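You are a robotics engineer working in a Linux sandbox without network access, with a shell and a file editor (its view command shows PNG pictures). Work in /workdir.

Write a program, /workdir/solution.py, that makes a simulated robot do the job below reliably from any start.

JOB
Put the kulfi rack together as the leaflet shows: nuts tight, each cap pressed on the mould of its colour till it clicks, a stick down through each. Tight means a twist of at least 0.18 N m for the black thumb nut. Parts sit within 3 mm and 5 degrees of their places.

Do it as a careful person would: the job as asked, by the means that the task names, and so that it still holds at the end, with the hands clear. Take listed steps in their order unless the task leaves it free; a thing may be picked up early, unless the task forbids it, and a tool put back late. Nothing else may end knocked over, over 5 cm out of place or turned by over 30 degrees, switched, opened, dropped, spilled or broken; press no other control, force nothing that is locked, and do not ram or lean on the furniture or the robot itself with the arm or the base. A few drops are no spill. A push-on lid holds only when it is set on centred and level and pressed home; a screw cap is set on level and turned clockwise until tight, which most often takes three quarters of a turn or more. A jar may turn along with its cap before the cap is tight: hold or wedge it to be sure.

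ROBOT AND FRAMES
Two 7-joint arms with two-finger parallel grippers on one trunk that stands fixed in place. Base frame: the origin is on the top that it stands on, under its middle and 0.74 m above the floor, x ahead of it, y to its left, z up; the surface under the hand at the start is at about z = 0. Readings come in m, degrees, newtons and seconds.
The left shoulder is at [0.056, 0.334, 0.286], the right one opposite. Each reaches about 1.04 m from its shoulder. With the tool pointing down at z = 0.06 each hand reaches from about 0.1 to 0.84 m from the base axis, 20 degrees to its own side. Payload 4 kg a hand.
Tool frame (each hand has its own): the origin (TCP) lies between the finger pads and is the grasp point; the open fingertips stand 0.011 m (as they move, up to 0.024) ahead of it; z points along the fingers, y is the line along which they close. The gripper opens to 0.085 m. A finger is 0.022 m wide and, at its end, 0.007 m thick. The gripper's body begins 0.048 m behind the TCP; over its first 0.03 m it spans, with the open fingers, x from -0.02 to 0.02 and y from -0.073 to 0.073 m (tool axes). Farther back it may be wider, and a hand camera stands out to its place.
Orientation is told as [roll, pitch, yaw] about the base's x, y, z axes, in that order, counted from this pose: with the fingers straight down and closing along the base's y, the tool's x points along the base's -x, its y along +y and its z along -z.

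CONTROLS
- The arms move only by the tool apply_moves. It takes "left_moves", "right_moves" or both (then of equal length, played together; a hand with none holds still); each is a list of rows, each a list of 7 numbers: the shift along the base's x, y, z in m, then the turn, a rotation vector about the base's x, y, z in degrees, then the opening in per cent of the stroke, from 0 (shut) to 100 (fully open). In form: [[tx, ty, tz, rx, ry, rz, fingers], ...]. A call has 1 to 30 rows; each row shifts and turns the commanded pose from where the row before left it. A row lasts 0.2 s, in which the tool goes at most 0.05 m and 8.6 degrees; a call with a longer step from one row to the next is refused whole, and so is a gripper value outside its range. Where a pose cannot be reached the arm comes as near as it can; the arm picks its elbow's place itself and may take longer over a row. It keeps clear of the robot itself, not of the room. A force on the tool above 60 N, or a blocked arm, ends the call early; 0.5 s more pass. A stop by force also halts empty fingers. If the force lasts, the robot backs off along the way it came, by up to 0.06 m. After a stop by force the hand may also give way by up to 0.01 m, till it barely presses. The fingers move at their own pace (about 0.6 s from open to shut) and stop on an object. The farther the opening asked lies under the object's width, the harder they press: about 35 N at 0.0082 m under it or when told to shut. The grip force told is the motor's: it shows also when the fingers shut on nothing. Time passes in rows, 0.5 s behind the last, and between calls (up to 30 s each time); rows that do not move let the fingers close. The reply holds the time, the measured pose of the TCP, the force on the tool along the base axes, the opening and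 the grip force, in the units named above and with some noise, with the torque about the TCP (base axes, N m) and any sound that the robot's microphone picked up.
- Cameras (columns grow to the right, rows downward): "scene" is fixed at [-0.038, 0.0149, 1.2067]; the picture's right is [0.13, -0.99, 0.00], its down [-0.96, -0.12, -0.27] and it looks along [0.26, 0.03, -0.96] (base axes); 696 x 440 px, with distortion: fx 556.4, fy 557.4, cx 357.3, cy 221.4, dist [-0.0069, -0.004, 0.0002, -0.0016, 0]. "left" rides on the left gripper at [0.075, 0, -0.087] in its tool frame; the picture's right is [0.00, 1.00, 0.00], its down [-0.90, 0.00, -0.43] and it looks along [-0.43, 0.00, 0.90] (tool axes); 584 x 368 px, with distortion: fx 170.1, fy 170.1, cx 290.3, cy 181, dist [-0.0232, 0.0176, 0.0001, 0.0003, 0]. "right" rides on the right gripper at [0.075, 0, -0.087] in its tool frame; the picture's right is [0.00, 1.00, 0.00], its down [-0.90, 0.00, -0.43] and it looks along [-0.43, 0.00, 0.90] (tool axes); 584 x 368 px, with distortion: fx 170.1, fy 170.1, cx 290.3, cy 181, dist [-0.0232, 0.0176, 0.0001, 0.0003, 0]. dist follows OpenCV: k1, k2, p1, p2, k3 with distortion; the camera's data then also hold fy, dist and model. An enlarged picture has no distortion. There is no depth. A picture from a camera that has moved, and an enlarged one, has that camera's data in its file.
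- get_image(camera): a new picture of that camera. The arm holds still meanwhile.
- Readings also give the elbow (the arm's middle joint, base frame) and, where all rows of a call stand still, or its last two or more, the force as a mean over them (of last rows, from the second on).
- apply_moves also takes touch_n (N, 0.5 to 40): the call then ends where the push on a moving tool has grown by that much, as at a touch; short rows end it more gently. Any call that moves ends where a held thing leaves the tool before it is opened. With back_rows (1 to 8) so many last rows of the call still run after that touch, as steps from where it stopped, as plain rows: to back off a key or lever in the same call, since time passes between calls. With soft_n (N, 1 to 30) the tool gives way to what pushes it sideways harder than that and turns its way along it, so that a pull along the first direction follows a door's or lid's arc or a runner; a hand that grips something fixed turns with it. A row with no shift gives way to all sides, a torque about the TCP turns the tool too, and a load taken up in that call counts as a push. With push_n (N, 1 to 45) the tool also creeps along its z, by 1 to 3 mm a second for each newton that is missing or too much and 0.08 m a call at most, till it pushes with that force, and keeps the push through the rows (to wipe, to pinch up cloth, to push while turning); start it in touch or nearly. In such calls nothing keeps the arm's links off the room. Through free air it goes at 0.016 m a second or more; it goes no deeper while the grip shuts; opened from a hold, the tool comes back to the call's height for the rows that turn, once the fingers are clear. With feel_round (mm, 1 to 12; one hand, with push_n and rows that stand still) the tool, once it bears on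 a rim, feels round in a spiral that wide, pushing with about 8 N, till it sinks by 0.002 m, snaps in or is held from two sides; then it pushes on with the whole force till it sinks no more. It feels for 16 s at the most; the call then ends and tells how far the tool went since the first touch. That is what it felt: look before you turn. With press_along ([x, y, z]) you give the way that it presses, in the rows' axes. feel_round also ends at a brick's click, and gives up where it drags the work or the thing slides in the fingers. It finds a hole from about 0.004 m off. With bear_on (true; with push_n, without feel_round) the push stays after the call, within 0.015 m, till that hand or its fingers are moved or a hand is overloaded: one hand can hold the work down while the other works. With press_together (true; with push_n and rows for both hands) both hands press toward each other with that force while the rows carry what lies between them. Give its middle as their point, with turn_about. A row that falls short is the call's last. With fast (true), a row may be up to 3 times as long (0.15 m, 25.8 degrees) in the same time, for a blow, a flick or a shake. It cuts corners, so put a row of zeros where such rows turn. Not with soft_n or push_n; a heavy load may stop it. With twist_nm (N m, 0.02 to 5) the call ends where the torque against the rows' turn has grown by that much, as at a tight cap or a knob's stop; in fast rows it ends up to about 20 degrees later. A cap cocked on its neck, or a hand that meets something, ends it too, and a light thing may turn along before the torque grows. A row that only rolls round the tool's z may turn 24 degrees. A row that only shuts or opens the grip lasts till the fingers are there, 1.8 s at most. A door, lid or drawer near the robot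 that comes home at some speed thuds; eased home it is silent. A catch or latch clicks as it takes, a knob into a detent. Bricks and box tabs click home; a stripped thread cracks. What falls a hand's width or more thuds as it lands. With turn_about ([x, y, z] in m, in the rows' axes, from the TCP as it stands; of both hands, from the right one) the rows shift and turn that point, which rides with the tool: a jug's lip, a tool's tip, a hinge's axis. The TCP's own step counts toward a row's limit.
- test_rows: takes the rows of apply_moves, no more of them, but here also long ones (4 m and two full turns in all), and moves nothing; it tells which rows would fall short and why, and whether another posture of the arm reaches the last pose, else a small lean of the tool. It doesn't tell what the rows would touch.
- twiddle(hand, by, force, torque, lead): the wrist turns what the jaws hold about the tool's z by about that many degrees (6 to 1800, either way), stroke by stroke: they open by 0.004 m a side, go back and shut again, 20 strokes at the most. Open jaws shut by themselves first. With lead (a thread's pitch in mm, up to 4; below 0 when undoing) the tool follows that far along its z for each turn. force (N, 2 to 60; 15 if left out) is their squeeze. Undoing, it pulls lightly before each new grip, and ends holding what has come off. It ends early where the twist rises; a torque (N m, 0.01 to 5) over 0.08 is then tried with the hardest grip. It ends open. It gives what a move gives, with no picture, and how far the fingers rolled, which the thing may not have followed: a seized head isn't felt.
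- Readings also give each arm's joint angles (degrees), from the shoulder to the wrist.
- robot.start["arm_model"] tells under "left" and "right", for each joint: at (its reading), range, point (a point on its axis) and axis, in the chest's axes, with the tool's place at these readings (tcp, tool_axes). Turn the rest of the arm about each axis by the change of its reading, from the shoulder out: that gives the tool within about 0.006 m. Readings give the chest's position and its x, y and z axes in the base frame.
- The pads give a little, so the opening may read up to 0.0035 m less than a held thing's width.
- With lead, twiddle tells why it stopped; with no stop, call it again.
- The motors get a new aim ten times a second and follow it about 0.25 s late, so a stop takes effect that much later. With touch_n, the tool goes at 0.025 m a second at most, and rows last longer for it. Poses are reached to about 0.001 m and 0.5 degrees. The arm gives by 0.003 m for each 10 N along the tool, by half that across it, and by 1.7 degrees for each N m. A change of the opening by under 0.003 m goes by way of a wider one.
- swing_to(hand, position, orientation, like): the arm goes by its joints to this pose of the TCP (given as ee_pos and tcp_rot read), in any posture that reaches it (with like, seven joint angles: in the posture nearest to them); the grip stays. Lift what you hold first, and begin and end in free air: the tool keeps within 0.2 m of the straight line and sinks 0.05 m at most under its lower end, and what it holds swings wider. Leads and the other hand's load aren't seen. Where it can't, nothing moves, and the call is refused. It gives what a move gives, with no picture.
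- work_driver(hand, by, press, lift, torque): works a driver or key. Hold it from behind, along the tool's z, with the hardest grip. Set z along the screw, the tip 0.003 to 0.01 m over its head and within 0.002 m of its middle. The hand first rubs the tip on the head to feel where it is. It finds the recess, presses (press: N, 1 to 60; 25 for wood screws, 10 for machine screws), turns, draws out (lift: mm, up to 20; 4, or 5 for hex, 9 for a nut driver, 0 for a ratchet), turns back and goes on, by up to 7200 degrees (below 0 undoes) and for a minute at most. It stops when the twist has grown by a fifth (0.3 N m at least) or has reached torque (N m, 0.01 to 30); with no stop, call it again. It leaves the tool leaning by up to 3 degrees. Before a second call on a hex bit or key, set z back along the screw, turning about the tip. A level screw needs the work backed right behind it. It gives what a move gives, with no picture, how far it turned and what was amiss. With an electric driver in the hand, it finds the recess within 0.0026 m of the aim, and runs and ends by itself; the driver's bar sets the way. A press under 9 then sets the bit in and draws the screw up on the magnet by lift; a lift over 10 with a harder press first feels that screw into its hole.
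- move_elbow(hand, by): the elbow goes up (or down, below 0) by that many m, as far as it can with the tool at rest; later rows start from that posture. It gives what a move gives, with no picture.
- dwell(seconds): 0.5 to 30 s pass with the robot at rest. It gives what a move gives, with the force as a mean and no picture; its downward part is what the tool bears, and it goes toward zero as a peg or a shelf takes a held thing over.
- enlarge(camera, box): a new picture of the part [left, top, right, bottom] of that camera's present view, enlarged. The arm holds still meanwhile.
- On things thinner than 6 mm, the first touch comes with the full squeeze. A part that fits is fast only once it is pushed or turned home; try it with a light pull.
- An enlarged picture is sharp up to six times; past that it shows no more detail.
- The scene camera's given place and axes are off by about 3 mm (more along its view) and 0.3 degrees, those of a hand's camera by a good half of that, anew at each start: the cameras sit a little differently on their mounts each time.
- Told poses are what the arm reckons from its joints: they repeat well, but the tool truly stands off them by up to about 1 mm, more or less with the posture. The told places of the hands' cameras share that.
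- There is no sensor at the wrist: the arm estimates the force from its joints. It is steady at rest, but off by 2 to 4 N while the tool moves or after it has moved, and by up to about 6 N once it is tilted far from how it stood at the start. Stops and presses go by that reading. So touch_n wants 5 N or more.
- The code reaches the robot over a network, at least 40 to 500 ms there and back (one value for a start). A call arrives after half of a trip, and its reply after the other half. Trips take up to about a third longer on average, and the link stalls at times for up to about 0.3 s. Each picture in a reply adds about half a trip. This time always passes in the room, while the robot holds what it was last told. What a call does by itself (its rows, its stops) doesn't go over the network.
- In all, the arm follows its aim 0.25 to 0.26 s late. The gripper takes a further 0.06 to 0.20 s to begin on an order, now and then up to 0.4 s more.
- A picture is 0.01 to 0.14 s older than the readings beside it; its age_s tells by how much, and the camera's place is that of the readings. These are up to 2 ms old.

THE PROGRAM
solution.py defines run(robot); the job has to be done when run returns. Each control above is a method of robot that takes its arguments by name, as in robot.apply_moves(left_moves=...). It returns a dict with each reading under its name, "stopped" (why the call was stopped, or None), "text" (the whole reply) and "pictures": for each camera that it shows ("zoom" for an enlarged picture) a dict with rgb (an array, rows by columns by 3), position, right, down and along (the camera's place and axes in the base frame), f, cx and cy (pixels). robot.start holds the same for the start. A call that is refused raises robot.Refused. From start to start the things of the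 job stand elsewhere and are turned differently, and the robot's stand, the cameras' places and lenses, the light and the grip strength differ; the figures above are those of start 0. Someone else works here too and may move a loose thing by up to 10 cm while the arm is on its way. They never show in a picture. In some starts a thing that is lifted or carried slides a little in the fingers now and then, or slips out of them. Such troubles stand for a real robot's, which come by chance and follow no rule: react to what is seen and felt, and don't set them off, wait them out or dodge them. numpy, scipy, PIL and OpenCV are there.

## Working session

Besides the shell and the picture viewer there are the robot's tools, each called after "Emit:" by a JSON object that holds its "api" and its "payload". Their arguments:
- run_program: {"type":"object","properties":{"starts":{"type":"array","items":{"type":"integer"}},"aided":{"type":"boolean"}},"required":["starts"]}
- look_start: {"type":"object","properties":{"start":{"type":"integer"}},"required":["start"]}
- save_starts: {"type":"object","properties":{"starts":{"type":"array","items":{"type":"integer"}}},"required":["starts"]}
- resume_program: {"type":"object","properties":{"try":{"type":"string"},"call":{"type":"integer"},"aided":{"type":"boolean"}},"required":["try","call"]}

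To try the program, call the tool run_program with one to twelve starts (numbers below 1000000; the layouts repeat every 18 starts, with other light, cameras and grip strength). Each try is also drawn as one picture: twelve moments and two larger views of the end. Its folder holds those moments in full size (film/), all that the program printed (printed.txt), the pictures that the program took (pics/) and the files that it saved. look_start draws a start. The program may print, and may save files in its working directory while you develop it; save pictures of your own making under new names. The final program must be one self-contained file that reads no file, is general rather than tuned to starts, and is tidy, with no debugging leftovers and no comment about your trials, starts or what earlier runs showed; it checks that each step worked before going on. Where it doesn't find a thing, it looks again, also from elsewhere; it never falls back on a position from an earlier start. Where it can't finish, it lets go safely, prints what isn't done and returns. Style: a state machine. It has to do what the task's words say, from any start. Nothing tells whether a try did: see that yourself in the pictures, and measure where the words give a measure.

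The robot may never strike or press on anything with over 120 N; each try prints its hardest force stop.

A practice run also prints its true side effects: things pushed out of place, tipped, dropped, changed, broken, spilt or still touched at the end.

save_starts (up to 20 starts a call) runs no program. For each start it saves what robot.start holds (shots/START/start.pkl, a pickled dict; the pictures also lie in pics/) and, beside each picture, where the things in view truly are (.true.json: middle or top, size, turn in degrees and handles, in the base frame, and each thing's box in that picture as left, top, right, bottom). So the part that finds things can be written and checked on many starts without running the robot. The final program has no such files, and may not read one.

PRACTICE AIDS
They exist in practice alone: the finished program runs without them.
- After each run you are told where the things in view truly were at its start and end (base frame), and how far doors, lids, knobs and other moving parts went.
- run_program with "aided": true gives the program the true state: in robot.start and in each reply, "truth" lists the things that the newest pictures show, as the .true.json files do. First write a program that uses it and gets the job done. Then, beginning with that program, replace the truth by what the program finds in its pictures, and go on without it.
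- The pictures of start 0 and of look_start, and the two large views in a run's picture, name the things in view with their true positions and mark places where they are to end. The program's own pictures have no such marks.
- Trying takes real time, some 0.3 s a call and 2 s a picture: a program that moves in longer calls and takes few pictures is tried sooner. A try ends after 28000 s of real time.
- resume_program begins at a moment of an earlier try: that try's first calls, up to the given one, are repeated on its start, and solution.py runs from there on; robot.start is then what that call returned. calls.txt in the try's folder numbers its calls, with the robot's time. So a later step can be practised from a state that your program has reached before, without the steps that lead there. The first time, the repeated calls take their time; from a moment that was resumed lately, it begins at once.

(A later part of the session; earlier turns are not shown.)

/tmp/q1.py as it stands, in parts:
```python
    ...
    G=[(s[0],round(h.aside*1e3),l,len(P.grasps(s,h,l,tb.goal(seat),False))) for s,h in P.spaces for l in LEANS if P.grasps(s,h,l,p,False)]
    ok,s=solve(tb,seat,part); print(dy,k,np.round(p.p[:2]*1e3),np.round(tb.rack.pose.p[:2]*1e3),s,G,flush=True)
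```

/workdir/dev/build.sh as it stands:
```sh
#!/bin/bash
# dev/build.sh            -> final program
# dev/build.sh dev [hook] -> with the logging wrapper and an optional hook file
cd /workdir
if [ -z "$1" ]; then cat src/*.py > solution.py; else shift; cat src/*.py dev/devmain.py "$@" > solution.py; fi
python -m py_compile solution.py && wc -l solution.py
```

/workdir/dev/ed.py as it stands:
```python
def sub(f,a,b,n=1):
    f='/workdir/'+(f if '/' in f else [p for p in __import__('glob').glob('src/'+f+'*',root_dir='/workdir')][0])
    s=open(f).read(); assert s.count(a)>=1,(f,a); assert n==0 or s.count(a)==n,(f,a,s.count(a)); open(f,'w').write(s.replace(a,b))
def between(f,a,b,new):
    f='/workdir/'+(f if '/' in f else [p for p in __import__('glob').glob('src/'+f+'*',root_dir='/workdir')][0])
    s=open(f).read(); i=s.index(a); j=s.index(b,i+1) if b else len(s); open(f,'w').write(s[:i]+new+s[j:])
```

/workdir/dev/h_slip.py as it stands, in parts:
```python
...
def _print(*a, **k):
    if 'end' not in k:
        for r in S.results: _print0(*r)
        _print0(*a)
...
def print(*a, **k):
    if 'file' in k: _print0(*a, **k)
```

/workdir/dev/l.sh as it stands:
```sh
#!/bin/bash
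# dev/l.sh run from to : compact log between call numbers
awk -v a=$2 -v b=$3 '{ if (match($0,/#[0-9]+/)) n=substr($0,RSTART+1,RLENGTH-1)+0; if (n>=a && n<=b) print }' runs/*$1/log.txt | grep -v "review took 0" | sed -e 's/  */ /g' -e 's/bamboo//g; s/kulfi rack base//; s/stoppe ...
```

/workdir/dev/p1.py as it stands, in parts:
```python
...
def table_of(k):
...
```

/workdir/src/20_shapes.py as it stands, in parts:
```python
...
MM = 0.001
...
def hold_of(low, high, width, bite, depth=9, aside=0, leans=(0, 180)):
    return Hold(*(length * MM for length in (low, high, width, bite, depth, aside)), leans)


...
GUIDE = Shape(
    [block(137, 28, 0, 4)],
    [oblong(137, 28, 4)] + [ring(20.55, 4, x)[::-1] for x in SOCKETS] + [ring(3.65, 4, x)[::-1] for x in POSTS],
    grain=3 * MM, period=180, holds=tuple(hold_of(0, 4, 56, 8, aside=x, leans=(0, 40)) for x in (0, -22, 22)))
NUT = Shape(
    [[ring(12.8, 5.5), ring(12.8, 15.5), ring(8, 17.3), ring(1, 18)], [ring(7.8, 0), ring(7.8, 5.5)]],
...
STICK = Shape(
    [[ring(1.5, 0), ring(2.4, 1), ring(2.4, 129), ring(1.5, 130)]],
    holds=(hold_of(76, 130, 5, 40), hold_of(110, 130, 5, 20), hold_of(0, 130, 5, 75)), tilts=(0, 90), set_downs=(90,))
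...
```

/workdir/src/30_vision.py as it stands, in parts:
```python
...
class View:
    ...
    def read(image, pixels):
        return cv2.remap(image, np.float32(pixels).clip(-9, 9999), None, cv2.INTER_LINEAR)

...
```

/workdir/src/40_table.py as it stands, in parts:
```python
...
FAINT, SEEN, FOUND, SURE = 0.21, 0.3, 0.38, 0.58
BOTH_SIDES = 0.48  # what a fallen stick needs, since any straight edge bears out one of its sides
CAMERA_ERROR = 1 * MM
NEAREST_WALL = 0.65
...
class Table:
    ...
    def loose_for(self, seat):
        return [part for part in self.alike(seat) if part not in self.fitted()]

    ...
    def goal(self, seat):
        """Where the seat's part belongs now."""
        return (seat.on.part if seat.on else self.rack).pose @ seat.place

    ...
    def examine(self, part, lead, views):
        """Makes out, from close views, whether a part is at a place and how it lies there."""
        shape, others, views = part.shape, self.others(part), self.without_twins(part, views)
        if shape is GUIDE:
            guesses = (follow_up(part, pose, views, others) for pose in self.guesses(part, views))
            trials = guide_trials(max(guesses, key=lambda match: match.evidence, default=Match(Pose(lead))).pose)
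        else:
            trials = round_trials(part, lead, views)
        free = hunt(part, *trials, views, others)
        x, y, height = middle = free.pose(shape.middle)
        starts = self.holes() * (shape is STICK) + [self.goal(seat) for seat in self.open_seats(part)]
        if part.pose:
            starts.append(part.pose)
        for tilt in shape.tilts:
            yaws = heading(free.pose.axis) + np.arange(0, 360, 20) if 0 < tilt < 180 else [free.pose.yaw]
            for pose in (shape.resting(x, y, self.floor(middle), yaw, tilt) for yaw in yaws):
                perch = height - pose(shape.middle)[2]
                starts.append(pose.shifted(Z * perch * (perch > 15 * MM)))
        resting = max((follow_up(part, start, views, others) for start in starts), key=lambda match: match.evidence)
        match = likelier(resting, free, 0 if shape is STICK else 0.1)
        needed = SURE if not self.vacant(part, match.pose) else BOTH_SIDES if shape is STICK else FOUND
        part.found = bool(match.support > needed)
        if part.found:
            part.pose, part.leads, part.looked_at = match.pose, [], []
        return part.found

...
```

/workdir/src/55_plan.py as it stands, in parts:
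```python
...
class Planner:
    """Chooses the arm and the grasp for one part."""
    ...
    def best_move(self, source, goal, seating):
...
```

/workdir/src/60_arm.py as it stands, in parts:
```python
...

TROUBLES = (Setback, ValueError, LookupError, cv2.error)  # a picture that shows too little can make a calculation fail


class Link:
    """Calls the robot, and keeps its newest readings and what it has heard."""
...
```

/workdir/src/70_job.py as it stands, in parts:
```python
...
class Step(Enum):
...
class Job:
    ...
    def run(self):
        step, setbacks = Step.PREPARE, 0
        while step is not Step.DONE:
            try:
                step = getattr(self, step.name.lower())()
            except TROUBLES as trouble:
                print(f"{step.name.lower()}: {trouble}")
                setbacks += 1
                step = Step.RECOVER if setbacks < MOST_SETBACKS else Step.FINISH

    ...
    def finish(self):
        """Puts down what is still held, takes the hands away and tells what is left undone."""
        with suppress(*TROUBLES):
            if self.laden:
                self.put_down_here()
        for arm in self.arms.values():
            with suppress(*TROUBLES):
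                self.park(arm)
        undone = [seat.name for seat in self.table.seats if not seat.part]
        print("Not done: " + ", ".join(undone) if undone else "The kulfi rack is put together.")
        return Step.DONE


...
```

```bash
cd /workdir; export OMP_NUM_THREADS=1; cat dev/devmain.py; cat dev/smoke.py | head -80
```

```text
# ======================================================================================= DEV WRAPPER
import pickle, time, traceback, base64, zlib, io
np.set_printoptions(precision=1, suppress=True, linewidth=200)
NM = {v: k for k, v in list(globals().items()) if isinstance(v, Shape)}
_LOG = None
def log(*a):
    global _LOG
    if _LOG is None: _LOG = open('log.txt', 'w')
    print(*a, file=_LOG, flush=True)
_print = print
def fp(p): return f"{np.round(p.p*1000,1)} yaw {p.yaw:.1f} tilt {p.tilt:.1f}"
class _P(pickle.Pickler):
    def persistent_id(s, o):
        if isinstance(o, Shape): return NM[o]
        if isinstance(o, type) and globals().get(o.__name__) is o: return o.__name__
class _U(pickle.Unpickler):
    def persistent_load(s, n): return globals()[n]
def dump_state(job):
    f = io.BytesIO(); d = {k: v for k, v in job.__dict__.items() if k not in ('link', 'arms')}
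    _P(f).dump((d, {s: {k: v for k, v in a.__dict__.items() if k not in ('link', 'lens')} for s, a in job.arms.items()})); return zlib.compress(f.getvalue())
def load_state(job, b):
    d, arms = _U(io.BytesIO(zlib.decompress(b))).load(); job.__dict__.update(d)
    for s in arms: job.arms[s].__dict__.update(arms[s])
class Rec:
    def __init__(s, robot):
        s.r = robot; s.start = robot.start; s.Refused = robot.Refused; s.n = 0; s.f = open('rec.pkl', 'wb'); s.truth = None; s.t = 0
        s.put('start', {}, robot.start)
    def put(s, name, kw, r):
        r = dict(r); r['pictures'] = {c: {k: v for k, v in p.items() if k != 'rgb'} for c, p in r.get('pictures', {}).items()}
        pickle.dump((s.n, name, kw, r), s.f); s.f.flush()
    def __getattr__(s, name):
        def f(**kw):
            s.n += 1
            try: r = getattr(s.r, name)(**kw)
            except s.Refused as e:
                s.put(name, kw, {'refused': str(e)}); raise
            s.put(name, kw, r); s.t = r.get('t', s.t)
            if r.get('truth'): s.truth = r['truth']
            g = {k: v for k, v in kw.items() if not k.endswith('_moves')}
            if name not in ('enlarge', 'get_image') and (r.get('stopped') or r.get('heard') or g):
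                h = kw.get('hand') or ('left' if 'left_moves' in kw else 'right')
                log(f"    #{s.n} {name} {g if name=='apply_moves' else ''} -> {fp(tool_pose(r,h))} F {r[h+'_contact_force']} w {r[h+'_width']} g {r[h+'_gripper_force']} q3 {r[h+'_joint angles'][2]} heard {r.get('heard')} stop {(r.get('stopped') or '')[:150]}")
            return r
        return f
REC = None
def vs_truth(thing, pose):
    if not (REC and REC.truth): return ''
    T = REC.truth['things'] if isinstance(REC.truth, dict) else REC.truth
    m = pose(thing.shape.middle); t = min(T, key=lambda t: norm(m - t['centre']))
    return f"| {t['name']} err {np.round((m - t['centre'])*1000,1)} tilt {t.get('tilt')}" if norm(m - t['centre']) < .03 else '| no truth near'
def _wrap(cls, name, after):
    old = getattr(cls, name)
    def f(self, *a, **k):
        t0 = time.process_time(); r = old(self, *a, **k); after(self, r, time.process_time() - t0, *a, **k); return r
    setattr(cls, name, f)
_fit = fit; _quiet = [0]
def fit(thing, start, views, shift, swing, others=(), frame=None):
    m = _fit(thing, start, views, shift, swing, others, frame)
    if not _quiet[0]: log(f"      #{REC.n if REC else 0} fit {NM.get(thing.shape,'pads')} {thing.look} {shift} s {m.support:.2f} n {m.shown} d {np.round((m.pose(thing.shape.middle)-start(thing.shape.middle))*1000,1)} {fp(m.pose)} {vs_truth(thing, m.pose)}")
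    return m
_review = Table.review
def review(self, views, *a, **k):
    before = {t: (t.found, t.pose) for t in self.things}; _quiet[0] += 1; t0 = time.process_time()
    try: r = _review(self, views, *a, **k)
    finally: _quiet[0] -= 1
    for t in self.things:
        if before[t] != (t.found, t.pose) or not t.found:
            _quiet[0] += 1; s = follow_up(t, t.pose, views, self.others(t)).support if t.found else 0; _quiet[0] -= 1
            log('    review', NM[t.shape], t.look, f"{fp(t.pose)} s {s:.2f}" if t.found else 'MISSING')
    log(f'    review took {time.process_time()-t0:.1f}')
    return r
Table.review = review
_examine = Table.examine
def examine(self, part, lead, views):
    _quiet[0] += 1; t0 = time.process_time()
    try: r = _examine(self, part, lead, views)
    finally: _quiet[0] -= 1
    log(f'    #{REC.n} examine {len(views)}v lead {np.round(lead*1e3)} {time.process_time()-t0:.0f}s', f'mid {np.round(part.middle*1e3)} tilt {part.pose.tilt:.0f} {vs_truth(part, part.pose)}' if r else 'NOTHING')
    return r
Table.examine = examine
_wrap(Planner, 'move_to', lambda s, m, dt, *a: log(f"    plan {dt:.1f}s", m and f"{m.side} cost {m.cost:.1f} w {m.hold.width} pick {fp(m.pick)} place {fp(m.place)} spot {m.spot and fp(m.spot)}"))
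def _step(name):
    old = getattr(Job, name)
    def f(self):
        log(f"[{REC.t:.0f}s #{REC.n}] {name.upper()} {self.seat.name if self.seat else ''}")
        pickle.dump((REC.n, 'STATE', name, dump_state(self)), REC.f)
        if HOOK:
            r = HOOK(self, name)
            if r: return r
        try: return old(self)
        except Setback as e:
            log('  !! SETBACK', e, {s: a.reading('joint angles').tolist() for s, a in self.arms.items()}); _print(f'[{REC.t:.0f}s #{REC.n}]', end=' '); raise
    setattr(Job, name, f)
for _s in Step:
    if _s is not Step.DONE: _step(_s.name.lower())
HOOK = None; RESUME = None
def run(robot):
    global REC
    REC = Rec(robot)
    try:
        if RESUME:
            REC.start = dict(REC.start, pictures={s: dict(f=170.1, cx=290.3, cy=181., rgb=np.zeros((368, 584, 3))) for s in SIDES})
            job = Job(REC); load_state(job, base64.b64decode(RESUME[1])); job.prepare = lambda: Step[RESUME[0].upper()]
        else: job = Job(REC)
        job.run()
    except Exception:
        log(traceback.format_exc()); _print(traceback.format_exc()[-900:])
    _print('t', REC.t, 'calls', REC.n, 'cpu', round(time.process_time()))
# runs solution.py against a kinematic mock with perfect vision: smoke.py layout [fail probability]
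import sys,os; A=sys.argv[1:]; sys.argv=sys.argv[:1]; os.makedirs('/tmp/smoke',exist_ok=True); os.chdir('/tmp/smoke')
import pickle,numpy as np
G={'__name__':'sol'}; sys.modules['sol']=type(sys)('sol'); exec(compile(open('/workdir/solution.py').read(),'solution.py','exec'),G); globals().update({k:v for k,v in G.items() if not k.startswith('_') and k!='print'})
rng=np.random.default_rng(1); PF=float(A[1]) if len(A)>1 else 0; L=pickle.load(open('/workdir/dev/tables.pkl','rb'))[int(A[0])]; J=[]
_init=Job.__init__
def init(s,r): _init(s,r); J.append(s)
Job.__init__=init
G['fit']=lambda thing,start,*a,**k: Match(start,np.float64(.1 if rng.random()<PF and J[0].move else .7),100)
def search(thing,tilt,floor,views,others,count): return [Pose(p,R).at_height(p[2]*(nm=='GUIDE')) for nm,look,p,R in L if G[nm] is thing.shape and look==thing.look and not tilt]
G['search']=search; G['round_trials']=lambda t,n,v:(n,0); G['guide_trials']=lambda g:(g.p,0); G['hunt']=lambda thing,near,*a: Match(min(search(thing,0,0,0,0,0),key=lambda p:norm(p.p-near)+9*(not J[0].table.vacant(thing,p)),default=thing.pose),.7,100)
class Mock:
    class Refused(Exception): pass
    def __init__(s):
        s.start=pickle.load(open(f'/workdir/shots/{A[0]}/start.pkl','rb')); s.pose={h:tool_pose(s.start,h) for h in SIDES}; s.w={h:.085 for h in SIDES}; s.t=0; s.lost=False
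    def r(s,stopped=None,heard=None):
        d=dict(stopped=stopped,heard=heard,t=s.t,text='',truth=[])
        for h in SIDES:
            p=s.pose[h]; m=J[0].move; w=max(s.w[h],m.hold.width if m and m.side==h and not s.lost else 0)
            d.update({h+'_ee_pos':p.p,h+'_tcp_rot':Rotation.from_matrix(p.R@hand_axes(0).T).as_euler('xyz',degrees=True),h+'_width':w,h+'_gripper_force':30*(w>s.w[h]),h+'_elbow':arm_links(h,p)[1],h+'_joint angles':joint_angles(h,p),h+'_contact_force':[0,0,0]})
        return d
    def apply_moves(s,**k):
        h='left' if 'left_moves' in k else 'right'; rows=np.array(k[h+'_moves']); assert 1<=len(rows)<=30 and norm(rows[:,:3]).max()<=.05 and 0<=rows[:,6].min() and rows[:,6].max()<=100
        for r in rows:
            assert norm(r[3:6])<=8.6 or norm(r[3:6])<=24 and norm(np.cross(r[3:6],s.pose[h].axis))<.5
            s.pose[h]=Pose(s.pose[h].p+r[:3],turn(r[3:6])@s.pose[h].R); s.w[h]=r[6]*.00085; s.t+=.2
            s.lost=J[0].laden and (s.lost or s.w[h]>J[0].move.hold.width)
        return s.r('blocked' if rng.random()<PF else 'as asked' if k.get('twist_nm')==TIGHT else None,'snap' if k.get('push_n',0)>10 else None)
    def swing_to(s,hand,position,orientation,like): s.pose[hand]=Pose(position,Rotation.from_euler('xyz',orientation,degrees=True).as_matrix()@hand_axes(0)); return s.r()
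    def move_elbow(s,**k): return s.r()
    def dwell(s,**k): return s.r()
    def get_image(s,camera): return dict(truth=[])
    def enlarge(s,camera,box):
        c=s.pose[camera]@EYE; return dict(pictures={'zoom':dict(rgb=np.full((120,160,3),99,np.uint8),position=c.p,right=c.R[:,0],down=c.R[:,1],along=c.R[:,2],f=60,cx=80,cy=60)})
run(Mock())
```

```bash
cd /workdir; export OMP_NUM_THREADS=1; python - <<'EOF'
exec(open('dev/ed.py').read())
sub('60','''TROUBLES = (Setback, ValueError, LookupError, cv2.error)  # a picture that shows too little can make a calculation fail


''','')
sub('70','''            except TROUBLES as trouble:
''','''            except Exception as trouble:  # a setback, or a calculation that has too little to go by
''')
sub('70','suppress(*TROUBLES)','suppress(Exception)',2)
sub('40','''BOTH_SIDES = 0.48  # what a fallen stick needs, since any straight edge bears out one of its sides
''','''# What a fallen part needs from close by; a stick needs more, since any straight edge bears out one of its sides.
MADE_OUT, BOTH_SIDES = 0.42, 0.48
''')
sub('40','BOTH_SIDES if shape is STICK else FOUND','BOTH_SIDES if shape is STICK else MADE_OUT')
sub('20','''    grain=3 * MM, period=180, holds=tuple(hold_of(0, 4, 56, 8, aside=x, leans=(0, 40)) for x in (0, -22, 22)))''',
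'''    grain=3 * MM, period=180,
    holds=tuple(hold_of(0, 4, 56, 8, aside=x, leans=(0, 45)) for x in (0, -22, 22, -44, 44)))''')
EOF
cat > dev/h_guide.py <<'EOF'


# ---- practice: only the guide, with a forced hold
def HOOK(job, name):
    if name == 'prepare':
        job.table.seats = job.table.seats[:1]
        k = int(job.link.robot.start['pictures']['left']['rgb'].sum()) % 3
        GUIDE.holds = tuple(hold_of(0, 4, 56, 8, aside=x * (22, 44, 44)[k], leans=((45, 45), (45, 45), (0, 35))[k]) for x in (-1, 1))
    if name == 'reach': _print('aside', job.move.hold.aside, 'lean', job.move.lean, job.move.side)
    if name == 'choose' and job.effort.tries >= 4: return Step.FINISH
EOF
dev/build.sh dev dev/h_guide.py; python dev/smoke.py 8
```

```text
2080 solution.py
aside -0.022 lean -45 right
The kulfi rack is put together.
t 44.8000000000001 calls 53 cpu 1
```

Emit:
{"api": "run_program", "payload": {"starts": [2,6,11,15,20,24,29,33], "aided": true}}

```text
start 2: the program ran to its end; ended at 203 s after 100 calls; force stops 0; side effects: none; picture: runs/042_start2/film.png
truly, at the start (base frame, m): kulfi rack base middle [0.303, -0.084, 0.031], turned -93.0 degrees; holed guide middle [0.215, -0.399, 0.022], turned -95.0 degrees; pink kulfi mould middle [0.351, 0.238, 0.039], turned 32.0 degrees; bamboo stick middle [0.298, -0.295, 0.069], turned -95.0 degrees; green kulfi mould middle [0.462, 0.182, 0.035], turned -173.0 degrees; bamboo stick middle [0.295, -0.335, 0.069], turned -95.0 degrees; orange kulfi mould middle [0.201, -0.022, 0.035], turned -121.0 degrees; bamboo stick middle [0.295, -0.376, 0.069], turned -95.0 degrees; blue kulfi mould middle [0.113, 0.131, 0.035], turned 171.0 degrees; bamboo stick middle [0.288, -0.415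, 0.069], turned -95.0 degrees; black thumb nut middle [0.294, -0.526, 0.013], turned 28.0 degrees; black thumb nut middle [0.457, -0.492, 0.009], turned -179.0 degrees; pink mould cap middle [0.072, 0.224, 0.012], turned 21.0 degrees; green mould cap middle [0.237, 0.195, 0.016], turned -149.0 degrees; orange mould cap middle [0.24, 0.421, 0.012], turned -57.0 degrees; blue mould cap middle [0.55, 0.268, 0.012], turned -37.0 degrees
truly, at the end (base frame, m): kulfi rack base middle [0.303, -0.084, 0.031], turned -93.0 degrees; holed guide middle [0.215, -0.399, 0.022], turned -95.0 degrees; pink kulfi mould middle [0.351, 0.238, 0.039], turned 32.0 degrees; bamboo stick middle [0.298, -0.295, 0.069], turned -95.0 degrees; green kulfi mould middle [0.462, 0.182, 0.035], turned -173.0 degrees; bamboo stick middle [0.295, -0.335, 0.069], turned -95.0 degrees; orange kulfi mould middle [0.201, -0.022, 0.035], turned -121.0 degrees; bamboo stick middle [0.295, -0.376, 0.069], turned -95.0 degrees; blue kulfi mould middle [0.113, 0.131, 0.035], turned 171.0 degrees; bamboo stick middle [0.288, -0.415, 0.069], turned -95.0 degrees; black thumb nut middle [0.294, -0.526, 0.013], turned 28.0 degrees; black thumb nut middle [0.457, -0.492, 0.009], turned -179.0 degrees; pink mould cap middle [0.072, 0.224, 0.012], turned 21.0 degrees; green mould cap middle [0.237, 0.195, 0.016], turned -149.0 degrees; orange mould cap middle [0.24, 0.421, 0.012], turned -57.0 degrees; blue mould cap middle [0.55, 0.268, 0.012], turned -37.0 degrees
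Not done: guide
t 203.0 calls 100 cpu 36

start 6: the program ran to its end; ended at 203 s after 100 calls; force stops 0; side effects: none; picture: runs/042_start6/film.png
truly, at the start (base frame, m): kulfi rack base middle [0.276, -0.076, 0.031], turned -87.0 degrees; holed guide middle [0.173, -0.391, 0.022], turned -93.0 degrees; pink kulfi mould middle [-0.002, 0.185, 0.035], turned -106.0 degrees; bamboo stick middle [0.252, -0.284, 0.069], turned -93.0 degrees; green kulfi mould middle [0.218, 0.113, 0.039], turned 86.0 degrees; bamboo stick middle [0.25, -0.324, 0.069], turned -93.0 degrees; orange kulfi mould middle [0.216, 0.293, 0.039], turned 155.0 degrees; bamboo stick middle [0.252, -0.365, 0.069], turned -93.0 degrees; blue kulfi mould middle [0.178, -0.136, 0.035], turned -99.0 degrees; bamboo stick middle [0.247, -0.404, 0.069], turned -93.0 degrees; black thumb nut middle [0.314, -0.387, 0.013], turned -62.0 degrees; black thumb nut middle [0.299, -0.323, 0.013], turned -80.0 degrees; pink mould cap middle [0.292, 0.453, 0.012], turned 61.0 degrees; green mould cap middle [0.368, 0.238, 0.012], turned -88.0 degrees; orange mould cap middle [0.092, 0.075, 0.012], turned -13.0 degrees; blue mould cap middle [0.185, 0.209, 0.016], turned 37.0 degrees
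truly, at the end (base frame, m): kulfi rack base middle [0.276, -0.076, 0.031], turned -87.0 degrees; holed guide middle [0.173, -0.391, 0.022], turned -93.0 degrees; pink kulfi mould middle [-0.002, 0.185, 0.035], turned -106.0 degrees; bamboo stick middle [0.252, -0.284, 0.069], turned -93.0 degrees; green kulfi mould middle [0.218, 0.113, 0.039], turned 86.0 degrees; bamboo stick middle [0.25, -0.324, 0.069], turned -93.0 degrees; orange kulfi mould middle [0.216, 0.293, 0.039], turned 155.0 degrees; bamboo stick middle [0.252, -0.365, 0.069], turned -93.0 degrees; blue kulfi mould middle [0.178, -0.136, 0.035], turned -99.0 degrees; bamboo stick middle [0.247, -0.404, 0.069], turned -93.0 degrees; black thumb nut middle [0.314, -0.387, 0.013], turned -62.0 degrees; black thumb nut middle [0.299, -0.323, 0.013], turned -80.0 degrees; pink mould cap middle [0.292, 0.453, 0.012], turned 61.0 degrees; green mould cap middle [0.368, 0.238, 0.012], turned -88.0 degrees; orange mould cap middle [0.092, 0.075, 0.012], turned -13.0 degrees; blue mould cap middle [0.185, 0.209, 0.016], turned 37.0 degrees
Not done: guide
t 202.7 calls 100 cpu 38

start 11: the program ran to its end; ended at 211 s after 100 calls; force stops 0; side effects: none; picture: runs/042_start11/film.png
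truly, at the start (base frame, m): kulfi rack base middle [0.284, -0.136, 0.031], turned -93.0 degrees; holed guide middle [0.182, -0.453, 0.022], turned -89.0 degrees; pink kulfi mould middle [0.104, -0.114, 0.035], turned -114.0 degrees; bamboo stick middle [0.255, -0.342, 0.069], turned -89.0 degrees; green kulfi mould middle [0.358, 0.167, 0.035], turned -5.0 degrees; bamboo stick middle [0.255, -0.381, 0.069], turned -89.0 degrees; orange kulfi mould middle [0.04, 0.143, 0.035], turned -122.0 degrees; bamboo stick middle [0.259, -0.423, 0.069], turned -89.0 degrees; blue kulfi mould middle [0.382, 0.311, 0.035], turned -135.0 degrees; bamboo stick middle [0.256, -0.462, 0.069], turned -89.0 degrees; black thumb nut middle [0.304, -0.368, 0.013], turned 112.0 degrees; black thumb nut middle [0.032, -0.402, 0.009], turned -169.0 degrees; pink mould cap middle [0.183, 0.182, 0.016], turned 92.0 degrees; green mould cap middle [0.164, 0.401, 0.012], turned -92.0 degrees; orange mould cap middle [0.192, 0.29, 0.016], turned -90.0 degrees; blue mould cap middle [0.216, 0.103, 0.016], turned 31.0 degrees
truly, at the end (base frame, m): kulfi rack base middle [0.284, -0.136, 0.031], turned -93.0 degrees; holed guide middle [0.182, -0.453, 0.022], turned -89.0 degrees; pink kulfi mould middle [0.104, -0.114, 0.035], turned -114.0 degrees; green kulfi mould middle [0.358, 0.167, 0.035], turned -5.0 degrees; bamboo stick middle [0.255, -0.381, 0.069], turned -89.0 degrees; orange kulfi mould middle [0.04, 0.143, 0.035], turned -122.0 degrees; bamboo stick middle [0.259, -0.423, 0.069], turned -89.0 degrees; blue kulfi mould middle [0.382, 0.311, 0.035], turned -135.0 degrees; bamboo stick middle [0.256, -0.462, 0.069], turned -89.0 degrees; black thumb nut middle [0.304,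 -0.368, 0.013], turned 112.0 degrees; black thumb nut middle [0.032, -0.402, 0.009], turned -169.0 degrees; pink mould cap middle [0.183, 0.182, 0.016], turned 92.0 degrees; green mould cap middle [0.164, 0.401, 0.012], turned -92.0 degrees; orange mould cap middle [0.192, 0.29, 0.016], turned -90.0 degrees; blue mould cap middle [0.216, 0.103, 0.016], turned 31.0 degrees; folded yellow t-shirt middle [0.084, -0.859, 0.03], turned -89.0 degrees
Not done: guide
t 210.6 calls 100 cpu 37

start 15: the program ran to its end; ended at 196 s after 100 calls; force stops 0; side effects: none; picture: runs/042_start15/film.png
truly, at the start (base frame, m): kulfi rack base middle [0.334, -0.085, 0.031], turned -99.0 degrees; holed guide middle [0.238, -0.404, 0.022], turned -92.0 degrees; pink kulfi mould middle [0.243, 0.247, 0.039], turned -29.0 degrees; bamboo stick middle [0.316, -0.297, 0.069], turned -92.0 degrees; green kulfi mould middle [0.303, 0.45, 0.035], turned -132.0 degrees; bamboo stick middle [0.314, -0.337, 0.069], turned -92.0 degrees; orange kulfi mould middle [0.447, 0.238, 0.035], turned 175.0 degrees; bamboo stick middle [0.316, -0.378, 0.069], turned -92.0 degrees; blue kulfi mould middle [0.37, 0.319, 0.039], turned -15.0 degrees; bamboo stick middle [0.311, -0.417, 0.069], turned -92.0 degrees; black thumb nut middle [0.444, -0.401, 0.009], turned -157.0 degrees; black thumb nut middle [0.138, -0.364, 0.009], turned -19.0 degrees; pink mould cap middle [0.071, 0.235, 0.012], turned -47.0 degrees; green mould cap middle [0.088, -0.183, 0.012], turned -38.0 degrees; orange mould cap middle [0.153, 0.39, 0.012], turned -171.0 degrees; blue mould cap middle [0.184, 0.044, 0.012], turned 25.0 degrees
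truly, at the end (base frame, m): kulfi rack base middle [0.334, -0.085, 0.031], turned -99.0 degrees; holed guide middle [0.238, -0.404, 0.022], turned -92.0 degrees; pink kulfi mould middle [0.243, 0.247, 0.039], turned -29.0 degrees; bamboo stick middle [0.316, -0.297, 0.069], turned -92.0 degrees; green kulfi mould middle [0.303, 0.45, 0.035], turned -132.0 degrees; bamboo stick middle [0.314, -0.337, 0.069], turned -92.0 degrees; orange kulfi mould middle [0.447, 0.238, 0.035], turned 175.0 degrees; bamboo stick middle [0.316, -0.378, 0.069], turned -92.0 degrees; blue kulfi mould middle [0.37, 0.319, 0.039], turned -15.0 degrees; bamboo stick middle [0.311, -0.417, 0.069], turned -92.0 degrees; black thumb nut middle [0.444, -0.401, 0.009], turned -157.0 degrees; black thumb nut middle [0.138, -0.364, 0.009], turned -19.0 degrees; pink mould cap middle [0.071, 0.235, 0.012], turned -47.0 degrees; green mould cap middle [0.088, -0.183, 0.012], turned -38.0 degrees; orange mould cap middle [0.153, 0.39, 0.012], turned -171.0 degrees; blue mould cap middle [0.184, 0.044, 0.012], turned 25.0 degrees
Not done: guide
t 195.8 calls 100 cpu 34

start 20: the program ran to its end; ended at 130 s after 62 calls; force stops 0; side effects: none; picture: runs/042_start20/film.png
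truly, at the start (base frame, m): kulfi rack base middle [0.303, -0.084, 0.031], turned -93.0 degrees; holed guide middle [0.215, -0.399, 0.022], turned -95.0 degrees; pink kulfi mould middle [0.351, 0.238, 0.039], turned 32.0 degrees; bamboo stick middle [0.298, -0.295, 0.069], turned -95.0 degrees; green kulfi mould middle [0.462, 0.182, 0.035], turned -173.0 degrees; bamboo stick middle [0.295, -0.335, 0.069], turned -95.0 degrees; orange kulfi mould middle [0.201, -0.022, 0.035], turned -121.0 degrees; bamboo stick middle [0.295, -0.376, 0.069], turned -95.0 degrees; blue kulfi mould middle [0.113, 0.131, 0.035], turned 171.0 degrees; bamboo stick middle [0.288, -0.415, 0.069], turned -95.0 degrees; black thumb nut middle [0.294, -0.526, 0.013], turned 28.0 degrees; black thumb nut middle [0.457, -0.492, 0.009], turned -179.0 degrees; pink mould cap middle [0.072, 0.224, 0.012], turned 21.0 degrees; green mould cap middle [0.237, 0.195, 0.016], turned -149.0 degrees; orange mould cap middle [0.24, 0.421, 0.012], turned -57.0 degrees; blue mould cap middle [0.55, 0.268, 0.012], turned -37.0 degrees
truly, at the end (base frame, m): kulfi rack base middle [0.303, -0.084, 0.031], turned -93.0 degrees; holed guide middle [0.303, -0.083, 0.051], turned 87.0 degrees; pink kulfi mould middle [0.351, 0.238, 0.039], turned 32.0 degrees; bamboo stick middle [0.298, -0.295, 0.069], turned -95.0 degrees; green kulfi mould middle [0.462, 0.182, 0.035], turned -173.0 degrees; bamboo stick middle [0.295, -0.335, 0.069], turned -95.0 degrees; orange kulfi mould middle [0.201, -0.022, 0.035], turned -121.0 degrees; bamboo stick middle [0.295, -0.376, 0.069], turned -95.0 degrees; blue kulfi mould middle [0.113, 0.131, 0.035], turned 171.0 degrees; bamboo stick middle [0.288, -0.415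, 0.069], turned -95.0 degrees; black thumb nut middle [0.294, -0.526, 0.013], turned 28.0 degrees; black thumb nut middle [0.457, -0.492, 0.009], turned -179.0 degrees; pink mould cap middle [0.072, 0.224, 0.012], turned 21.0 degrees; green mould cap middle [0.237, 0.195, 0.016], turned -149.0 degrees; orange mould cap middle [0.24, 0.421, 0.012], turned -57.0 degrees; blue mould cap middle [0.55, 0.268, 0.012], turned -37.0 degrees
aside -0.044 lean -20 right
The kulfi rack is put together.
t 129.8 calls 62 cpu 24

start 24: the program ran to its end; ended at 228 s after 101 calls; force stops 0; side effects: none; picture: runs/042_start24/film.png
truly, at the start (base frame, m): kulfi rack base middle [0.276, -0.076, 0.031], turned -87.0 degrees; holed guide middle [0.173, -0.391, 0.022], turned -93.0 degrees; pink kulfi mould middle [-0.002, 0.185, 0.035], turned -106.0 degrees; bamboo stick middle [0.252, -0.284, 0.069], turned -93.0 degrees; green kulfi mould middle [0.218, 0.113, 0.039], turned 86.0 degrees; bamboo stick middle [0.25, -0.324, 0.069], turned -93.0 degrees; orange kulfi mould middle [0.216, 0.293, 0.039], turned 155.0 degrees; bamboo stick middle [0.252, -0.365, 0.069], turned -93.0 degrees; blue kulfi mould middle [0.178, -0.136, 0.035], turned -99.0 degrees; bamboo stick middle [0.247, -0.404, 0.069], turned -93.0 degrees; black thumb nut middle [0.314, -0.387, 0.013], turned -62.0 degrees; black thumb nut middle [0.299, -0.323, 0.013], turned -80.0 degrees; pink mould cap middle [0.292, 0.453, 0.012], turned 61.0 degrees; green mould cap middle [0.368, 0.238, 0.012], turned -88.0 degrees; orange mould cap middle [0.092, 0.075, 0.012], turned -13.0 degrees; blue mould cap middle [0.185, 0.209, 0.016], turned 37.0 degrees
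truly, at the end (base frame, m): kulfi rack base middle [0.276, -0.076, 0.031], turned -87.0 degrees; holed guide middle [0.173, -0.391, 0.022], turned -93.0 degrees; pink kulfi mould middle [-0.002, 0.185, 0.035], turned -106.0 degrees; bamboo stick middle [0.252, -0.284, 0.069], turned -93.0 degrees; green kulfi mould middle [0.218, 0.113, 0.039], turned 86.0 degrees; bamboo stick middle [0.25, -0.324, 0.069], turned -93.0 degrees; orange kulfi mould middle [0.216, 0.293, 0.039], turned 155.0 degrees; bamboo stick middle [0.252, -0.365, 0.069], turned -93.0 degrees; blue kulfi mould middle [0.178, -0.136, 0.035], turned -99.0 degrees; bamboo stick middle [0.247, -0.404, 0.069], turned -93.0 degrees; black thumb nut middle [0.314, -0.387, 0.013], turned -62.0 degrees; black thumb nut middle [0.299, -0.323, 0.013], turned -80.0 degrees; pink mould cap middle [0.292, 0.453, 0.012], turned 61.0 degrees; green mould cap middle [0.368, 0.238, 0.012], turned -88.0 degrees; orange mould cap middle [0.092, 0.075, 0.012], turned -13.0 degrees; blue mould cap middle [0.185, 0.209, 0.016], turned 37.0 degrees
Not done: guide
t 227.6 calls 101 cpu 36

start 29: the program ran to its end; ended at 127 s after 62 calls; force stops 0; side effects: none; picture: runs/042_start29/film.png
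truly, at the start (base frame, m): kulfi rack base middle [0.284, -0.136, 0.031], turned -93.0 degrees; holed guide middle [0.182, -0.453, 0.022], turned -89.0 degrees; pink kulfi mould middle [0.104, -0.114, 0.035], turned -114.0 degrees; bamboo stick middle [0.255, -0.342, 0.069], turned -89.0 degrees; green kulfi mould middle [0.358, 0.167, 0.035], turned -5.0 degrees; bamboo stick middle [0.255, -0.381, 0.069], turned -89.0 degrees; orange kulfi mould middle [0.04, 0.143, 0.035], turned -122.0 degrees; bamboo stick middle [0.259, -0.423, 0.069], turned -89.0 degrees; blue kulfi mould middle [0.382, 0.311, 0.035], turned -135.0 degrees; bamboo stick middle [0.256, -0.462, 0.069], turned -89.0 degrees; black thumb nut middle [0.304, -0.368, 0.013], turned 112.0 degrees; black thumb nut middle [0.032, -0.402, 0.009], turned -169.0 degrees; pink mould cap middle [0.183, 0.182, 0.016], turned 92.0 degrees; green mould cap middle [0.164, 0.401, 0.012], turned -92.0 degrees; orange mould cap middle [0.192, 0.29, 0.016], turned -90.0 degrees; blue mould cap middle [0.216, 0.103, 0.016], turned 31.0 degrees
truly, at the end (base frame, m): kulfi rack base middle [0.284, -0.136, 0.031], turned -93.0 degrees; holed guide middle [0.284, -0.136, 0.051], turned 87.0 degrees; pink kulfi mould middle [0.104, -0.114, 0.035], turned -114.0 degrees; bamboo stick middle [0.255, -0.342, 0.069], turned -89.0 degrees; green kulfi mould middle [0.358, 0.167, 0.035], turned -5.0 degrees; bamboo stick middle [0.255, -0.381, 0.069], turned -89.0 degrees; orange kulfi mould middle [0.04, 0.143, 0.035], turned -122.0 degrees; bamboo stick middle [0.259, -0.423, 0.069], turned -89.0 degrees; blue kulfi mould middle [0.382, 0.311, 0.035], turned -135.0 degrees; bamboo stick middle [0.256, -0.462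, 0.069], turned -89.0 degrees; black thumb nut middle [0.304, -0.368, 0.013], turned 112.0 degrees; black thumb nut middle [0.032, -0.402, 0.009], turned -169.0 degrees; pink mould cap middle [0.183, 0.182, 0.016], turned 92.0 degrees; green mould cap middle [0.164, 0.401, 0.012], turned -92.0 degrees; orange mould cap middle [0.192, 0.29, 0.016], turned -90.0 degrees; blue mould cap middle [0.216, 0.103, 0.016], turned 31.0 degrees
aside -0.044 lean -15 right
The kulfi rack is put together.
t 127.0 calls 62 cpu 24

start 33: the program ran to its end; ended at 232 s after 101 calls; force stops 0; side effects: none; picture: runs/042_start33/film.png
truly, at the start (base frame, m): kulfi rack base middle [0.334, -0.085, 0.031], turned -99.0 degrees; holed guide middle [0.237, -0.404, 0.022], turned -92.0 degrees; pink kulfi mould middle [0.243, 0.247, 0.039], turned -29.0 degrees; bamboo stick middle [0.316, -0.297, 0.069], turned -92.0 degrees; green kulfi mould middle [0.304, 0.45, 0.035], turned -132.0 degrees; bamboo stick middle [0.314, -0.337, 0.069], turned -92.0 degrees; orange kulfi mould middle [0.447, 0.238, 0.035], turned 175.0 degrees; bamboo stick middle [0.316, -0.378, 0.069], turned -92.0 degrees; blue kulfi mould middle [0.37, 0.319, 0.039], turned -15.0 degrees; bamboo stick middle [0.311, -0.417, 0.069], turned -92.0 degrees; black thumb nut middle [0.444, -0.401, 0.009], turned -157.0 degrees; pink mould cap middle [0.071, 0.235, 0.012], turned -47.0 degrees; green mould cap middle [0.088, -0.183, 0.012], turned -38.0 degrees; orange mould cap middle [0.154, 0.39, 0.012], turned -171.0 degrees; blue mould cap middle [0.184, 0.044, 0.012], turned 25.0 degrees; leaflet middle [0.566, -0.064, 0.133], turned -95.0 degrees
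truly, at the end (base frame, m): kulfi rack base middle [0.334, -0.085, 0.031], turned -99.0 degrees; holed guide middle [0.237, -0.404, 0.022], turned -92.0 degrees; pink kulfi mould middle [0.243, 0.247, 0.039], turned -29.0 degrees; bamboo stick middle [0.316, -0.297, 0.069], turned -92.0 degrees; green kulfi mould middle [0.304, 0.45, 0.035], turned -132.0 degrees; bamboo stick middle [0.314, -0.337, 0.069], turned -92.0 degrees; orange kulfi mould middle [0.447, 0.238, 0.035], turned 175.0 degrees; bamboo stick middle [0.316, -0.378, 0.069], turned -92.0 degrees; blue kulfi mould middle [0.37, 0.319, 0.039], turned -15.0 degrees; bamboo stick middle [0.311, -0.417, 0.069], turned -92.0 degrees; black thumb nut middle [0.444, -0.401, 0.009], turned -157.0 degrees; black thumb nut middle [0.138, -0.364, 0.009], turned -19.0 degrees; pink mould cap middle [0.071, 0.235, 0.012], turned -47.0 degrees; green mould cap middle [0.088, -0.183, 0.012], turned -38.0 degrees; orange mould cap middle [0.154, 0.39, 0.012], turned -171.0 degrees; blue mould cap middle [0.184, 0.044, 0.012], turned 25.0 degrees
Not done: guide
t 231.9 calls 101 cpu 36
```

```bash
cd /workdir; export OMP_NUM_THREADS=1; dev/l.sh 042_start20 36 62 | head -40; sed -i 's/,s,G,flush/,s,flush/' /tmp/q1.py; (python /tmp/q1.py 40 "(0,-22,22,-44,44)" > /tmp/a.txt & python /tmp/q1.py 40 "(0,-22,22,-44,44,-66,66)" > /tmp/b.txt; wait); cat /tmp/a.txt /tmp/b.txt | cut -c1-400
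cat > /tmp/q3.py <<'EOF'
import sys; C=sys.argv[1:]; sys.argv=sys.argv[:1]
exec(open('/workdir/dev/p5.py').read().split("if __name__=='__main__' and B")[0])
GUIDE.holds=tuple(hold_of(0, 4, 56, 8, aside=x, leans=(45,45)) for x in (0,-22,22,-44,44))
for k in range(18):
    tb=table_of(k); seat=tb.seats[0]; part=tb.loose_for(seat)[0]; m=Planner(tb,part,[]).best_move(part.pose,tb.goal(seat),True)
    print(k,m and (m.side,m.hold.aside,m.lean,round(m.cost)),end='; ')
EOF
python /tmp/q3.py
```

```text
 #38  {'touch_n': 7} -> [ 212.6 -446.5 37.4] yaw 85.2 tilt 160.0 F [-0.7, 1.1, 1.2] w 0.0721 g 0.0 q3 -8.6  stop 
[91s #40] GRASP guide
[93s #42] CARRY guide
 #45 move_elbow -> [341.9 -35.7 211. ] yaw -97.6 tilt 160.0 F [-0.7, 1.1, -0.5] w 0.0559 g 24.5 q3 -17.1  stop 
[106s #46] AIM guide
 #48 fit GUIDE bright (4, 2.5, 1) s 0.70 n 221 d [ 0.5 -1.2 -1.9] [214. -80.8 107.1] yaw -93.3 tilt 2.2 | holed guide err [ 0.9 -0.9 1.1] tilt 3
 #48 fit GUIDE bright (12, 2.5, 14) s 0.73 n 224 d [ 0.5 -1.5 -2.5] [214. -81.1 106.5] yaw -93.2 tilt 2.4 | holed guide err [ 1. -1.2 0.5] tilt 3
 #49 fit BASE bright (8, 8, 3) s 0.44 n 680 d [0.1 0.8 0.5] [303.6 -84.1 0.3] yaw -93.1 tilt 0.0 |  err [ 0.6 -0.1 0.6] tilt 0
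 #51 fit GUIDE bright (4, 2.5, 1) s 0.66 n 220 d [-0.2 0. -0.3] [303.7 -84.8 108.8] yaw -93.1 tilt 0.3 | holed guide err [ 0.7 -0.8 -0.2] tilt 0
 #51 fit GUIDE bright (12, 2.5, 14) s 0.66 n 220 d [-0.2 0. -0.3] [303.7 -84.8 108.8] yaw -93.1 tilt 0.3 | holed guide err [ 0.7 -0.8 -0.2] tilt 0
[109s #51] INSERT guide
 #55  {'touch_n': 7} -> [305.9 -33.9 65.5] yaw -93.1 tilt 157.1 F [-1.2, -0.4, 4.7] w 0.0559 g 24.4 q3 -15.8  stop 
[115s #55] RELEASE guide
[117s #57] VERIFY guide
 #58 fit GUIDE bright (8, 8, 3) s 0.66 n 402 d [ 0.1 -0.1 -0.2] [303.7 -84.2 49.1] yaw -93.0 tilt 0.0 | holed guide err [ 0.7 -1.2 0.1] tilt 0
 #58 fit GUIDE bright (10, 10, 10) s 0.66 n 402 d [ 0.1 -0.2 -0.4] [303.7 -84.3 48.9] yaw -93.0 tilt 0.2 | holed guide err [ 0.7 -1.3 -0.1] tilt 0
[117s #58] CHOOSE 
[117s #58] FINISH 
 #62 swing_to -> [ 220. -679.6 230. ] yaw 114.6 tilt 179.8 F [-1.3, 1.2, 0.3] w 0.0724 g 0.1 q3 2.1  stop 
0 0 [ 178. -348.] [ 96. -26.]  NONE
0 1 [ 166. -356.] [286. -39.]  NONE
0 2 [ 167. -350.] [254. -35.]  r-40:40/40c19
0 3 [ 176. -350.] [279. -34.]  NONE
0 6 [ 174. -342.] [276. -26.]  r-40:40/40c21
0 7 [ 176. -351.] [275. -28.]  NONE
0 9 [ 175. -348.] [250. -40.]  NONE
0 11 [ 179. -354.] [281. -36.]  NONE
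0 13 [ 176. -351.] [259. -31.]  NONE
0 0 [ 178. -348.] [ 96. -26.]  NONE
0 1 [ 166. -356.] [286. -39.]  r-40:40/40c22
0 2 [ 167. -350.] [254. -35.]  l15:15/15c18
0 3 [ 176. -350.] [279. -34.]  l10:10/10c16
0 6 [ 174. -342.] [276. -26.]  l0:0/0c13
0 7 [ 176. -351.] [275. -28.]  l10:10/10c16
0 9 [ 175. -348.] [250. -40.]  l10:10/10c16
0 11 [ 179. -354.] [281. -36.]  l20:20/20c18
0 13 [ 176. -351.] [259. -31.]  l10:10/10c16
0 ('right', -0.022, -45, 16); 1 ('right', -0.022, -45, 16); 2 ('right', -0.044, -45, 20); 3 ('right', -0.022, -45, 17); 4 ('right', 0.044, -45, 21); 5 ('right', -0.022, -45, 14); 6 ('right', 0.044, -45, 22); 7 ('right', -0.022, -45, 13); 8 ('right', -0.022, -45, 13); 9 ('right', -0.022, -45, 16); 10 ('right', -0.022, -45, 16); 11 ('right', 0.044, -45, 20); 12 ('right', -0.022, -45, 13); 13 ('right', -0.022, -45, 15); 14 ('right', -0.022, -45, 16); 15 ('right', -0.044, -45, 21); 16 ('right', 0.044, -45, 20); 17 ('right', 0.044, -45, 20); 
```

```bash
cd /workdir; export OMP_NUM_THREADS=1; cat > dev/h_guide.py <<'EOF'


# ---- practice: only the guide, with a forced hold
def HOOK(job, name):
    if name == 'prepare':
        job.table.seats = job.table.seats[:1]
        GUIDE.holds = tuple(hold_of(0, 4, 56, 8, aside=x * 66, leans=(0, 40)) for x in (-1, 1))
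    if name == 'reach': _print('aside', job.move.hold.aside, 'lean', job.move.lean, job.move.side)
    if name == 'choose' and job.effort.tries >= 4: return Step.FINISH
EOF
dev/build.sh dev dev/h_guide.py; python dev/smoke.py 8
```

```text
2079 solution.py
aside -0.066 lean 0 right
The kulfi rack is put together.
t 42.80000000000007 calls 52 cpu 1
```

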